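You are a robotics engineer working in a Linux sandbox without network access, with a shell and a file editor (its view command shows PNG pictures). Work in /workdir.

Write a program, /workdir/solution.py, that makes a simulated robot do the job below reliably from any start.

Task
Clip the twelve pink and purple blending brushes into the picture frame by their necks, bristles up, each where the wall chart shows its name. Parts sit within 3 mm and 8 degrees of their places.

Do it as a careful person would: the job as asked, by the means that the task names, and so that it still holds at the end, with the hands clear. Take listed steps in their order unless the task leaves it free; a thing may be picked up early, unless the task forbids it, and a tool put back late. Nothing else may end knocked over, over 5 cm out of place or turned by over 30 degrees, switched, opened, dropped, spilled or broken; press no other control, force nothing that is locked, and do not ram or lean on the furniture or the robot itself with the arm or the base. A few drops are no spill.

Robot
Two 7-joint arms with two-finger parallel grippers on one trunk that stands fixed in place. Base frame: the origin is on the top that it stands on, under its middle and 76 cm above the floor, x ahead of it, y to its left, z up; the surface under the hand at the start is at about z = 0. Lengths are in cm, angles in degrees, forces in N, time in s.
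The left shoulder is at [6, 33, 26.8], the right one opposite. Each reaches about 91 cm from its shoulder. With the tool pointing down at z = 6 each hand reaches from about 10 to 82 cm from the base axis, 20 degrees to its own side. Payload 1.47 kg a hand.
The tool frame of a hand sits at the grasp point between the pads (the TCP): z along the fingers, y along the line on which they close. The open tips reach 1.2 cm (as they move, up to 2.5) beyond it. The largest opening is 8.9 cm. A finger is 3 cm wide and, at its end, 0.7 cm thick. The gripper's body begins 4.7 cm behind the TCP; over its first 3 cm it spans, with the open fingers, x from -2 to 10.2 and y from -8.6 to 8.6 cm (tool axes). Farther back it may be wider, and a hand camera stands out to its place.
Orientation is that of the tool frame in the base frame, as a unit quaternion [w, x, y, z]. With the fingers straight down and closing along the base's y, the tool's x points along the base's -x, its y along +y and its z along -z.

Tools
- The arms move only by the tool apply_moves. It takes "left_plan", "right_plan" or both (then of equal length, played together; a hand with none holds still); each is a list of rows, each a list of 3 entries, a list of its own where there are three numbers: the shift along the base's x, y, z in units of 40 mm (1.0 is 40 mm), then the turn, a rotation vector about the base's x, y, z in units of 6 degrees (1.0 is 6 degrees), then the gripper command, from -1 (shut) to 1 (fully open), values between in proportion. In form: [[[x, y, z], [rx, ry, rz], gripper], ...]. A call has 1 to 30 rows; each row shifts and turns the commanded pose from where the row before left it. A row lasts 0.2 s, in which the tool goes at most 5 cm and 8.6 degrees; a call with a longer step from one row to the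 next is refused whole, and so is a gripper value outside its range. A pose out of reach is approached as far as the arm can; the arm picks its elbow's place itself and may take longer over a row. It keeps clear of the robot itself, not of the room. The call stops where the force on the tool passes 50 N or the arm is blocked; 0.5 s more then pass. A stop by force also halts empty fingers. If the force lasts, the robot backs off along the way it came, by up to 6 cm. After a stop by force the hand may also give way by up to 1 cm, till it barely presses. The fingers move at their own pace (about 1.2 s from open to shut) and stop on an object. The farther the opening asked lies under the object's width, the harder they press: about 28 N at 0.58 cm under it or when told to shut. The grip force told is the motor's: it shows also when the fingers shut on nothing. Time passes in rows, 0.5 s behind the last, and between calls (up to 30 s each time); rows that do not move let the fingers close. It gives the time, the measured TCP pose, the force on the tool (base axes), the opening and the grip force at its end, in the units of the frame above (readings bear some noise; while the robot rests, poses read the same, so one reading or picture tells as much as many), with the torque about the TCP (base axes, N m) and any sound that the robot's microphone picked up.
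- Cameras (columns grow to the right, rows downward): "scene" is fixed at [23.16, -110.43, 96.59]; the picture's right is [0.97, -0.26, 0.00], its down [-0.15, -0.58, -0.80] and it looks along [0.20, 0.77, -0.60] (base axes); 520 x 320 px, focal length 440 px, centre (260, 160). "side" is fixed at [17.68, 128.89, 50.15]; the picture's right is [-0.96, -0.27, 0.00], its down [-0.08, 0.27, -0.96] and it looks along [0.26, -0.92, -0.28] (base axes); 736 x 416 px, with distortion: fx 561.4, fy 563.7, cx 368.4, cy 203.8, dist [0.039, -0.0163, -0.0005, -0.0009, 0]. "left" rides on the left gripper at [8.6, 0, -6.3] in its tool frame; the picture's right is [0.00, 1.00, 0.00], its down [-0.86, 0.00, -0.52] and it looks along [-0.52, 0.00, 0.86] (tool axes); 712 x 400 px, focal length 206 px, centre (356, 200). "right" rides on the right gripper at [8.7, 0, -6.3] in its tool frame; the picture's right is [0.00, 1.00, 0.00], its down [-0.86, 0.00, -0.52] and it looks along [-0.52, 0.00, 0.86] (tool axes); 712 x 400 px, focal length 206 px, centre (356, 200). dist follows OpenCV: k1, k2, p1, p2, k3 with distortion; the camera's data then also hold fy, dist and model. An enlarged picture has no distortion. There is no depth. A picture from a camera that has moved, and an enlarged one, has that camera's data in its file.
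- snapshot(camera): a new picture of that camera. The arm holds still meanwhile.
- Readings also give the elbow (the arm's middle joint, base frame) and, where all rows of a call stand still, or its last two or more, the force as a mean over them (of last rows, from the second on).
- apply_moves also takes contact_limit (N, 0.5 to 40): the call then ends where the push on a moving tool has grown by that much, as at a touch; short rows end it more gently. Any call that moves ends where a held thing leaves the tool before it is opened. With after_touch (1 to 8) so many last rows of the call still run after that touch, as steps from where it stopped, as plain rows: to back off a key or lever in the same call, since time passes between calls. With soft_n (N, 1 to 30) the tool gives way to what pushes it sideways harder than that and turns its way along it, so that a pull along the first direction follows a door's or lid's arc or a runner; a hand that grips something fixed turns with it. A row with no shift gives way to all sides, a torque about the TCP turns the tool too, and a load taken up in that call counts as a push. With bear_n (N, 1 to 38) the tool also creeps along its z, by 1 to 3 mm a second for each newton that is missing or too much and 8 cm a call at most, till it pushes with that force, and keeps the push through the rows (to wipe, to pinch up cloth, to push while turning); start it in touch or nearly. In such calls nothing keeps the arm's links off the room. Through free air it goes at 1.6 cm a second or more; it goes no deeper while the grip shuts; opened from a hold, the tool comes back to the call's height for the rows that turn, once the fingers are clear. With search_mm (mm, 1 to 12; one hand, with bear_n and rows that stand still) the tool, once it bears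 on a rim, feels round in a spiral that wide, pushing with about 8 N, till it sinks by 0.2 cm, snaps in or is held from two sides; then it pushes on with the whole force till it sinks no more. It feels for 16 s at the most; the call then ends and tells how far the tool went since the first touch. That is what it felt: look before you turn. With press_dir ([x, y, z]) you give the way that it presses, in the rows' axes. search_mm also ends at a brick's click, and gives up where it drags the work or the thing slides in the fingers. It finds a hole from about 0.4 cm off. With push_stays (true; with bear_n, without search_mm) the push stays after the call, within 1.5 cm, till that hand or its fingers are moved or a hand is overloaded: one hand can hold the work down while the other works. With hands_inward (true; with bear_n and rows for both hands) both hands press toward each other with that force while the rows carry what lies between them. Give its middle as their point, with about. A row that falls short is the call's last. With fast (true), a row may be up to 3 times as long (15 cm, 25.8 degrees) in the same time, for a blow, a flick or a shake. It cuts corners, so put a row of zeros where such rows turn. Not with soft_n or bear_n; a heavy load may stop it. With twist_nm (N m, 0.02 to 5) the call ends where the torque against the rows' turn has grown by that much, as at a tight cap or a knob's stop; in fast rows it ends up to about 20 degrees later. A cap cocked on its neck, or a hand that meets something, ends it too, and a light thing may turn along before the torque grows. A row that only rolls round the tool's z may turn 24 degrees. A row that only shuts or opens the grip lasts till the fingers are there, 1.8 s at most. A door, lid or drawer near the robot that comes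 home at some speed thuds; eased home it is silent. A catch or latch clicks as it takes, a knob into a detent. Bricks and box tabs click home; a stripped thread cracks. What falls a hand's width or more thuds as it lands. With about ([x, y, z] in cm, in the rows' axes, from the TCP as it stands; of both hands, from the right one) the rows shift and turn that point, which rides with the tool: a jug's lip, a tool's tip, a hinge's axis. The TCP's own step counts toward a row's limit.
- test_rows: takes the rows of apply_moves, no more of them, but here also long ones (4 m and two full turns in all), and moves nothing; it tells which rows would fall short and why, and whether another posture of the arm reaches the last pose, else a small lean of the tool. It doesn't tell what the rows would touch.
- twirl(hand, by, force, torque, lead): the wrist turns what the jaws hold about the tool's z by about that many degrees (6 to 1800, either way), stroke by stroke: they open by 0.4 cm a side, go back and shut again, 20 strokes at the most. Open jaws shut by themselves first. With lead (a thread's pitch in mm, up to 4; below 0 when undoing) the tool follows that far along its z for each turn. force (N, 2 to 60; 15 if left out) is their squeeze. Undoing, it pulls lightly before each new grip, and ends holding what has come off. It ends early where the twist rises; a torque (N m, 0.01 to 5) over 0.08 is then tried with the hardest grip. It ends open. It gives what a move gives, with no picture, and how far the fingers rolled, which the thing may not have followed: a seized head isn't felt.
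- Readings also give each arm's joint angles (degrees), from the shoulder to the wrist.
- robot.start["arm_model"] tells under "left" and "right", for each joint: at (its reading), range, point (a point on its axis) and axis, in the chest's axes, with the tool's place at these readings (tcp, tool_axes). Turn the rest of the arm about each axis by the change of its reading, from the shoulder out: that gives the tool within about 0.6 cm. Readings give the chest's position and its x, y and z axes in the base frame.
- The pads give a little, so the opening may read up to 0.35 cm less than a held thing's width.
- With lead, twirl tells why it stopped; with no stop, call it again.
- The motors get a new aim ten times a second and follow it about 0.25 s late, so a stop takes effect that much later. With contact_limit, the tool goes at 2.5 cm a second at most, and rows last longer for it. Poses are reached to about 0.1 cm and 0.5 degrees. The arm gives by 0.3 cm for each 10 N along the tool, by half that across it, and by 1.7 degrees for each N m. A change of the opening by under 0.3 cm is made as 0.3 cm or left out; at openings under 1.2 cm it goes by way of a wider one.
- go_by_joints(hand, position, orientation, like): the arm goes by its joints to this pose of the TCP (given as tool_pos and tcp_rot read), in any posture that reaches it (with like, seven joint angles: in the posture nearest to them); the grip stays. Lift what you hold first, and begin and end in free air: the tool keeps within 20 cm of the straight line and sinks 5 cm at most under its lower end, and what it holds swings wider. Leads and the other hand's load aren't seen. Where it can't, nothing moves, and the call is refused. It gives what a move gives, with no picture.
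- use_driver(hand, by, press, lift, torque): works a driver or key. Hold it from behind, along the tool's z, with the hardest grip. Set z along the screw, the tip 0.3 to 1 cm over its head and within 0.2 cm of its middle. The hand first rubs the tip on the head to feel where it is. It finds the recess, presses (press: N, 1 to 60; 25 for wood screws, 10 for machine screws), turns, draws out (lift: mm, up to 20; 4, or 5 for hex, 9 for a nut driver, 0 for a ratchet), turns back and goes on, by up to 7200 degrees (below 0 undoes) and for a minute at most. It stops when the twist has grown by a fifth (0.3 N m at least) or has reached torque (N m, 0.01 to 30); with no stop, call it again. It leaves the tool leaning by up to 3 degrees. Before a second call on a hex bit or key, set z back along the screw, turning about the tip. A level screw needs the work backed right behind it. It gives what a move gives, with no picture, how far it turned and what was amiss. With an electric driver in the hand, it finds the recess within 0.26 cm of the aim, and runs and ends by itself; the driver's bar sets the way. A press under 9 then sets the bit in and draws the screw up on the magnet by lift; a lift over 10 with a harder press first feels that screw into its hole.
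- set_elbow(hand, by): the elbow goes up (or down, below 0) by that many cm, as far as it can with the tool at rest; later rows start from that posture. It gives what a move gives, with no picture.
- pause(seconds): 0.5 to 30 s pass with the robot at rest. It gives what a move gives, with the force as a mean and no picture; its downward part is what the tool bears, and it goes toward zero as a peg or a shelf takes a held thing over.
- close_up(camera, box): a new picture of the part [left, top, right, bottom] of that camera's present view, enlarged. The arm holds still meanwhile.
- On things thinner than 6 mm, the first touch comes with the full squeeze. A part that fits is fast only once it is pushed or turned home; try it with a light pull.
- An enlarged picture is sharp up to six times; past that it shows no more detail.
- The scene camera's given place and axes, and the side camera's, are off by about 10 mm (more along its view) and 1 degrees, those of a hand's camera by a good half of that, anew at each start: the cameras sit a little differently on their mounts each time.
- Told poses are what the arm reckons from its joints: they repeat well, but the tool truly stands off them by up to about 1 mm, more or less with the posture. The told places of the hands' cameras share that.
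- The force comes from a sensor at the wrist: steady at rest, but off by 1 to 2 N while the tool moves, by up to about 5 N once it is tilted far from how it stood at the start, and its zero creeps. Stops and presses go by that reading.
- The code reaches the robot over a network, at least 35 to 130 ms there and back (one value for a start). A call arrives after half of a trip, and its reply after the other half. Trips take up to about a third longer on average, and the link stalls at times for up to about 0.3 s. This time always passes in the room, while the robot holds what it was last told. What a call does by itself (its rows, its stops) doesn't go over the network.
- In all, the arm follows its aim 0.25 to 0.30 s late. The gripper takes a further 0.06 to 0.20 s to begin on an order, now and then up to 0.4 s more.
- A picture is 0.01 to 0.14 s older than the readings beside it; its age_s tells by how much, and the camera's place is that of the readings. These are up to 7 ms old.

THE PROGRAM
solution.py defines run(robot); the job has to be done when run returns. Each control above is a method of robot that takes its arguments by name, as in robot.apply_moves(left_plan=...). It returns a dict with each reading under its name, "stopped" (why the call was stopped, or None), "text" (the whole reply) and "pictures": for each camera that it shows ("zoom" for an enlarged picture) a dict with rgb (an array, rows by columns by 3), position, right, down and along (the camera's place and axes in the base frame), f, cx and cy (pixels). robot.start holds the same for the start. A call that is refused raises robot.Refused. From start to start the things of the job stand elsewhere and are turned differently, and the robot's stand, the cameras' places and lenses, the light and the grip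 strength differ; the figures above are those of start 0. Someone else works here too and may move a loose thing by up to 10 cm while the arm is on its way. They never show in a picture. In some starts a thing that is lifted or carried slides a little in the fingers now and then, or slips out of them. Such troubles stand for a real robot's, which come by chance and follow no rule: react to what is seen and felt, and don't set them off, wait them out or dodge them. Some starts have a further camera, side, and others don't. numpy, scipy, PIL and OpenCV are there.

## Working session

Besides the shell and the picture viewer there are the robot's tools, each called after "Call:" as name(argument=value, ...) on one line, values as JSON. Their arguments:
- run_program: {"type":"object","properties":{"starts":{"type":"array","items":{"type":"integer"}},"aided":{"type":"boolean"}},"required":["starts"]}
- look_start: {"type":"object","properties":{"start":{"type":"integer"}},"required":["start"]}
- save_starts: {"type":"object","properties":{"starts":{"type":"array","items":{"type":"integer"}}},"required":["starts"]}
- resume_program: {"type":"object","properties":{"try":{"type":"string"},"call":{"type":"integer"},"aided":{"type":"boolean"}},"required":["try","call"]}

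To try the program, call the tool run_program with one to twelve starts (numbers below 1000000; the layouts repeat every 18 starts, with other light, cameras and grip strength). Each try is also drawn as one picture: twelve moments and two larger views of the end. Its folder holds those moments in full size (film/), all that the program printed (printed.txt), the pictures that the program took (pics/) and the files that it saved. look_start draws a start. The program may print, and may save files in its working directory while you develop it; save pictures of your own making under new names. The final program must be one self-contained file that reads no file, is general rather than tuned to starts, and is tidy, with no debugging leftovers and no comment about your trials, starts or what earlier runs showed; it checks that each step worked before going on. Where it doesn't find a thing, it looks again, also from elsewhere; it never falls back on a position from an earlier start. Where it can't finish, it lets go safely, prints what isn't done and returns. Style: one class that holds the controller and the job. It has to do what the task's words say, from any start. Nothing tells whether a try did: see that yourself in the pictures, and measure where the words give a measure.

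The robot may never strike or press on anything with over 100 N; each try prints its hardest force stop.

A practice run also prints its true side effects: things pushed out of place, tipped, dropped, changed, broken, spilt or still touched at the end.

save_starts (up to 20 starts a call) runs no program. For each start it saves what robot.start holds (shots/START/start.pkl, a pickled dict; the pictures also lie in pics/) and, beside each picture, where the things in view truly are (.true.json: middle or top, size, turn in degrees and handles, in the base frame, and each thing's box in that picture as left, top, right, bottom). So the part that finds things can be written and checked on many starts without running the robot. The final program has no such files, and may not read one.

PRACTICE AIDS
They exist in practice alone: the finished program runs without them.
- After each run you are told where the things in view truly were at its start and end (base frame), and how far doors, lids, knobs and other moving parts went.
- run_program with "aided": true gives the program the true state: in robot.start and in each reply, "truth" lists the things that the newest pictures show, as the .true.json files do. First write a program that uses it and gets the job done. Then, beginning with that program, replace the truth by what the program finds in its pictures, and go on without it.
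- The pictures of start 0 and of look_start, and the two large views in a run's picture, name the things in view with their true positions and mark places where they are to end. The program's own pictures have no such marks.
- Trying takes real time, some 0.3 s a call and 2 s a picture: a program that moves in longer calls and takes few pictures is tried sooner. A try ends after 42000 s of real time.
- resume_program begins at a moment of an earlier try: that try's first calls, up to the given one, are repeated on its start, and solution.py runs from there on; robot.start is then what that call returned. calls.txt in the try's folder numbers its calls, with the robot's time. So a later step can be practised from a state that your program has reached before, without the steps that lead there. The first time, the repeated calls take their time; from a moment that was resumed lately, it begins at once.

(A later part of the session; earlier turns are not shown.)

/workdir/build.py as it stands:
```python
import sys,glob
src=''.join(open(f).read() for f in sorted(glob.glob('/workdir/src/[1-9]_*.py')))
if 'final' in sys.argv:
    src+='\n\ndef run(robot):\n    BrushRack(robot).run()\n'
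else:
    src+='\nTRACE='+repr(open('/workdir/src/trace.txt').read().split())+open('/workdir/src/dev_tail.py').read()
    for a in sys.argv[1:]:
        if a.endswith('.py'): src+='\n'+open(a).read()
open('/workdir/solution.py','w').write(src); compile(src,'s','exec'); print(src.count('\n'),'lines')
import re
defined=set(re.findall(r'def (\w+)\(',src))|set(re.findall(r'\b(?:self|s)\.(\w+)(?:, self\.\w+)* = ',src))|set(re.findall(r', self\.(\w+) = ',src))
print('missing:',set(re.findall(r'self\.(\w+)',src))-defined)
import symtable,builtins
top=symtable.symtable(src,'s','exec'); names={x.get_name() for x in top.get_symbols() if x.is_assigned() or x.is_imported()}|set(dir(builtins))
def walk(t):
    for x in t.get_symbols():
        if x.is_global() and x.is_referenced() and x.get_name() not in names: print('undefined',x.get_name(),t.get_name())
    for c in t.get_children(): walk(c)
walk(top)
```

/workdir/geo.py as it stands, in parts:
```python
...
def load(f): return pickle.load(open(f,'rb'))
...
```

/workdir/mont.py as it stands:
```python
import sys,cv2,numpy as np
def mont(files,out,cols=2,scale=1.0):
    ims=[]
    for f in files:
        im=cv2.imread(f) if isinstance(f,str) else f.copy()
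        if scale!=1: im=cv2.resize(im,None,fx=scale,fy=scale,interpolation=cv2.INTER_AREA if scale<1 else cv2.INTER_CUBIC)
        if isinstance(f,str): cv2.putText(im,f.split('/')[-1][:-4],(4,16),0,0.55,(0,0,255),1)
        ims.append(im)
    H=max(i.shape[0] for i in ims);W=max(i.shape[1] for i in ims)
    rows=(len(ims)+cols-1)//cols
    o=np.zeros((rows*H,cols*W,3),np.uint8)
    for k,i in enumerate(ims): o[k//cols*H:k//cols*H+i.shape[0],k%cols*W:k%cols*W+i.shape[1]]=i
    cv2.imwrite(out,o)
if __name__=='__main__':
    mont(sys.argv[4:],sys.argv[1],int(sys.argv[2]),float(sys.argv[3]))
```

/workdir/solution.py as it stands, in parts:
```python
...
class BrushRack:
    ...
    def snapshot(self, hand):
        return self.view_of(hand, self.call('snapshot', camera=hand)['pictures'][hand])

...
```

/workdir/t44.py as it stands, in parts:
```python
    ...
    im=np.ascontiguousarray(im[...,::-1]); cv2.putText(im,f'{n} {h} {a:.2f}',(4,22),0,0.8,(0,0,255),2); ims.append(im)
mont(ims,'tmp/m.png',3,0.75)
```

```bash
cd /workdir && python - <<'EOF'
import cv2,numpy as np
from mont import mont
ims=[]
for k in (911,914,917,920):
    im=cv2.imread(f'runs/048_start191/pics/{k}_zoom.png'); cv2.putText(im,str(k),(4,18),0,0.6,(0,0,255),2); ims.append(im); print(im.shape)
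mont(ims,'tmp/m.png',2,0.9)
EOF
cp solution.py final_v9.py; cat > tmp/probe_end.py <<'EOF'
import numpy as np
def run(robot):
    seen = {}
    def note(r):
        for t in r.get('truth') or []:
            if 'tongue' in t['name'] and 'loose' not in t['name']: seen[t['name']] = t['centre']
            if t['name'] == 'blending brush' and t['centre'][2] > 2: seen[tuple(t['centre'])] = t['yaw']
    for hand, y in (('left', 4), ('right', -6)):
        home = robot.start[hand + '_tool_pos']; rot = robot.start[hand + '_tcp_rot']
        for x, z in ((30, 22), (44, 20), (44, 12), (54, 14)):
            try: robot.go_by_joints(hand=hand, position=[x, y, z + 6], orientation=[0, 1, 0, 0])
            except robot.Refused as e: print(e); continue
            note(robot.snapshot(camera=hand))
        robot.go_by_joints(hand=hand, position=list(home), orientation=list(rot))
    for k, v in seen.items(): print(k, v)
EOF
cp tmp/probe_end.py solution.py
```

```text
(400, 712, 3)
(400, 712, 3)
(400, 712, 3)
(400, 712, 3)
```

View /workdir/tmp/m.png

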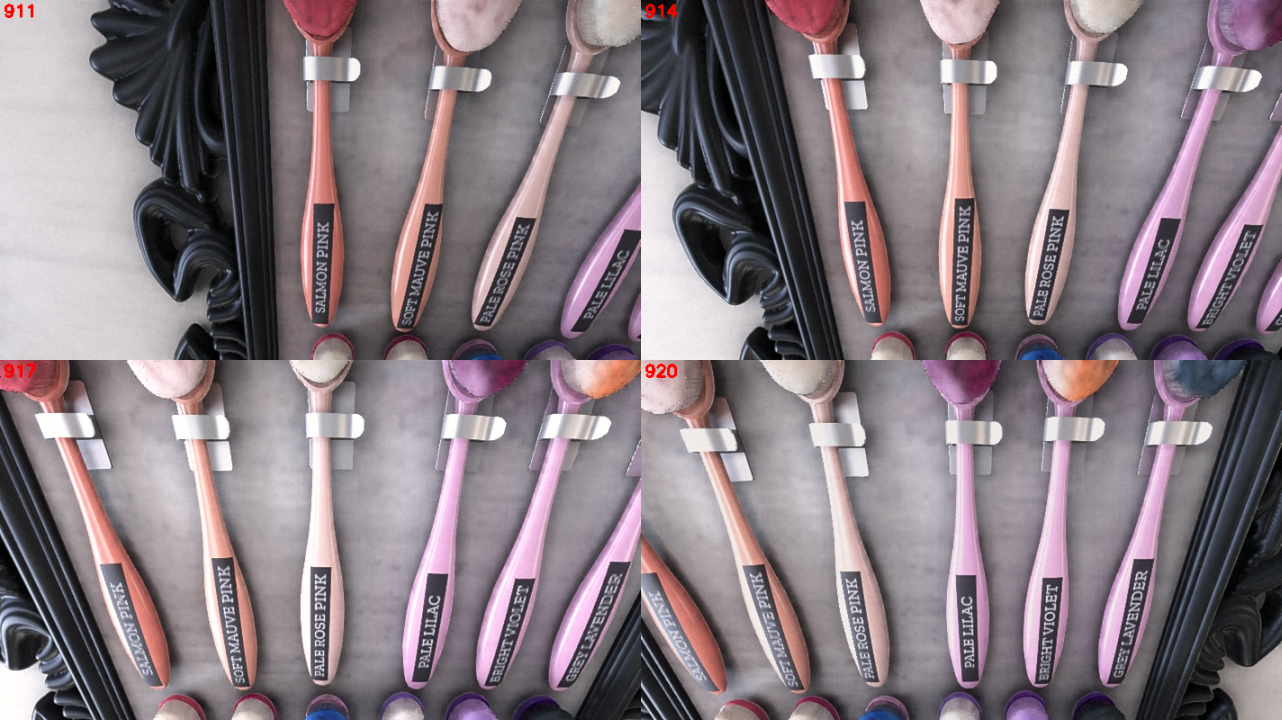

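Call:
resume_program(try="048_start191", call=894, aided=true)

```text
start 191: the program ran to its end; ended at 888 s after 18 calls; force stops 0; side effects: none; picture: runs/049_start191/film.png
truly, at the start (base frame, cm): blending brush middle [32.4, 30.5, 1.2], turned -1.0 degrees; blending brush middle [32.8, 26.9, 1.2], turned 8.0 degrees; blending brush middle [31.6, 22.6, 1.2], turned -11.0 degrees; blending brush middle [27.5, -22.9, 1.2], turned 9.0 degrees; blending brush middle [28.7, -26.0, 1.2], turned -5.0 degrees; blending brush middle [27.8, -29.4, 1.2], turned -1.0 degrees; blending brush middle [17.8, 30.8, 1.2], turned -89.0 degrees; blending brush middle [15.1, -35.4, 1.2], turned -94.0 degrees; blending brush middle [27.6, -32.3, 1.2], turned 1.0 degrees; blending brush middle [27.9, -35.3, 1.2], turned 5.0 degrees; blending brush middle [29.3, -42.7, 1.2], turned 20.0 degrees; blending brush middle [27.2, -37.9, 1.2], turned 4.0 degrees; loose clip tongue middle [40.7, -30.5, 0.7], turned to -0.0 degrees (shut 0.0, open 28.0); loose clip tongue middle [42.2, -33.0, 0.8], turned to -0.0 degrees (shut 0.0, open 28.0); backing paper middle [40.4, -32.5, 1.0], turned -178.0 degrees; adhesive clip middle [40.6, -30.4, 0.1], turned 121.0 degrees
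truly, at the end (base frame, cm): blending brush middle [47.6, 9.5, 2.1], turned 3.0 degrees; blending brush middle [47.6, 5.1, 2.1], turned 1.0 degrees; blending brush middle [47.9, 0.9, 2.1], turned 0.0 degrees; blending brush middle [47.7, -3.9, 2.1], turned -1.0 degrees; blending brush middle [47.8, -7.4, 2.1], turned 1.0 degrees; blending brush middle [47.7, -11.1, 2.1], turned 0.0 degrees; blending brush middle [32.3, 8.5, 2.1], turned 0.0 degrees; blending brush middle [32.4, 4.6, 2.1], turned -1.0 degrees; blending brush middle [32.4, 0.5, 2.1], turned 2.0 degrees; blending brush middle [32.5, -3.3, 2.1], turned 1.0 degrees; blending brush middle [32.6, -7.0, 2.1], turned 2.0 degrees; blending brush middle [32.4, -10.5, 2.1], turned 0.0 degrees; label strip middle [30.8, -53.6, 0.1], its own corners [[31.3, -50.3, 0.3], [29.4, -56.6, 0.3], [30.3, -56.9, 0.3], [32.1, -50.6, 0.3]], 100% lying open; label strip middle [26.2, -50.6, 0.1], its own corners [[24.1, -47.5, 0.1], [27.5, -54.1, 0.1], [28.3, -53.7, 0.1], [24.9, -47.1, 0.1]], 100% lying open; blank card middle [25.0, 46.5, 0.0], turned -86.0 degrees; label strip middle [23.0, -51.3, 0.0], its own corners [[21.6, -47.8, 0.1], [23.5, -55.1, 0.1], [24.3, -54.8, 0.1], [22.5, -47.6, 0.1]], 100% lying open
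truly, parts that move: loose clip tongue turns from 0 (shut) to 28 (open) degrees: -0 at the start, -0 to -0 on the way, -0 at the end; loose clip tongue turns from 0 (shut) to 28 (open) degrees: -0 at the start, -0 to -0 on the way, -0 at the end; sixth lower clip tongue turns from 0 (shut) to 28 (open) degrees: -0 at the start, -0 to -0 on the way, -0 at the end; sixth upper clip tongue turns from 0 (shut) to 28 (open) degrees: -0 at the start, -0 to -0 on the way, -0 at the end; loose clip tongue turns from 0 (shut) to 28 (open) degrees: -0 at the start, -0 to -0 on the way, -0 at the end; fourth upper clip tongue turns from 0 (shut) to 28 (open) degrees: -0 at the start, -0 to -0 on the way, -0 at the end; fifth upper clip tongue turns from 0 (shut) to 28 (open) degrees: -0 at the start, -0 to -0 on the way, -0 at the end; third upper clip tongue turns from 0 (shut) to 28 (open) degrees: -0 at the start, -0 to 3.8 on the way, -0 at the end
(47.6, 9.5, 2.1) 3.0
(47.6, 5.1, 2.1) 1.0
(47.9, 0.9, 2.1) 0.0
(47.7, -3.9, 2.1) -1.0
(47.8, -7.4, 2.1) 1.0
(47.7, -11.1, 2.1) 0.0
(32.3, 8.5, 2.1) 0.0
(32.4, 4.6, 2.1) -1.0
(32.4, 0.5, 2.1) 2.0
(32.5, -3.3, 2.1) 1.0
(32.6, -7.0, 2.1) 2.0
(32.4, -10.5, 2.1) 0.0
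second upper clip tongue [50.8, 5.1, 1.6]
third upper clip tongue [50.9, 0.7, 1.6]
second lower clip tongue [35.6, 4.5, 1.6]
first upper clip tongue [50.7, 9.6, 1.6]
fourth upper clip tongue [50.9, -4.0, 1.6]
fifth upper clip tongue [50.9, -7.4, 1.6]
sixth upper clip tongue [50.8, -11.1, 1.6]
```

```bash
cd /workdir && python build.py final && md5sum solution.py final_v9.py runs/047_start183/solution.py runs/048_start213/solution.py; python - <<'EOF'
import json,glob,pickle
for n in range(1000,1039):
    s=set()
    for f in glob.glob(f'shots/{n}/pics/*.true.json'):
        for t in json.load(open(f))['things']:
            if 'card' in t['name']: s.add((tuple(t['centre']),t.get('yaw')))
    if n%18==10 or (s and n<1008): print(n,n%18,s)
P=pickle.load(open('runs/035_start154/dev.pkl','rb')); last=None
for v in P['views']:
    c=[(tuple(t['centre']),t.get('yaw')) for t in v['truth'] or [] if 'card' in t['name']]
    if c and c!=last: print(v['k'],round(v['clock']),c); last=c
EOF
```

```text
1648 lines
missing: set()
657770a9c7f0b0882b3fe82c9363c92e  solution.py
657770a9c7f0b0882b3fe82c9363c92e  final_v9.py
657770a9c7f0b0882b3fe82c9363c92e  runs/047_start183/solution.py
657770a9c7f0b0882b3fe82c9363c92e  runs/048_start213/solution.py
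1000 10 set()
1018 10 set()
1036 10 set()
0 9 [((28.7, 50.2, 0.0), -80.0), ((29.0, 66.5, 0.0), -97.0)]
2 18 [((28.7, 50.2, 0.0), -80.0)]
```

View /workdir/runs/048_start189/film.png

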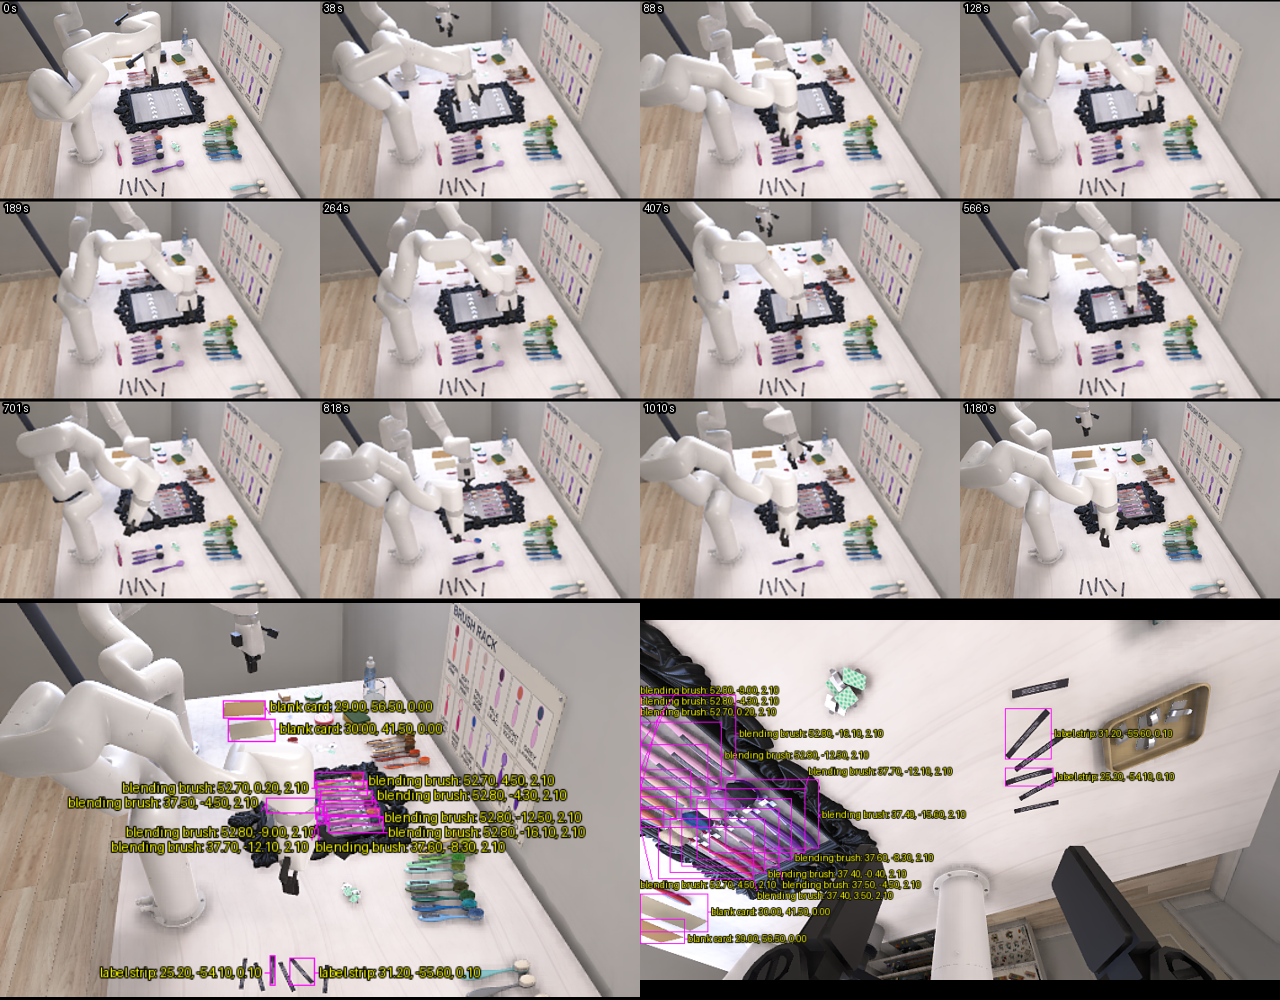

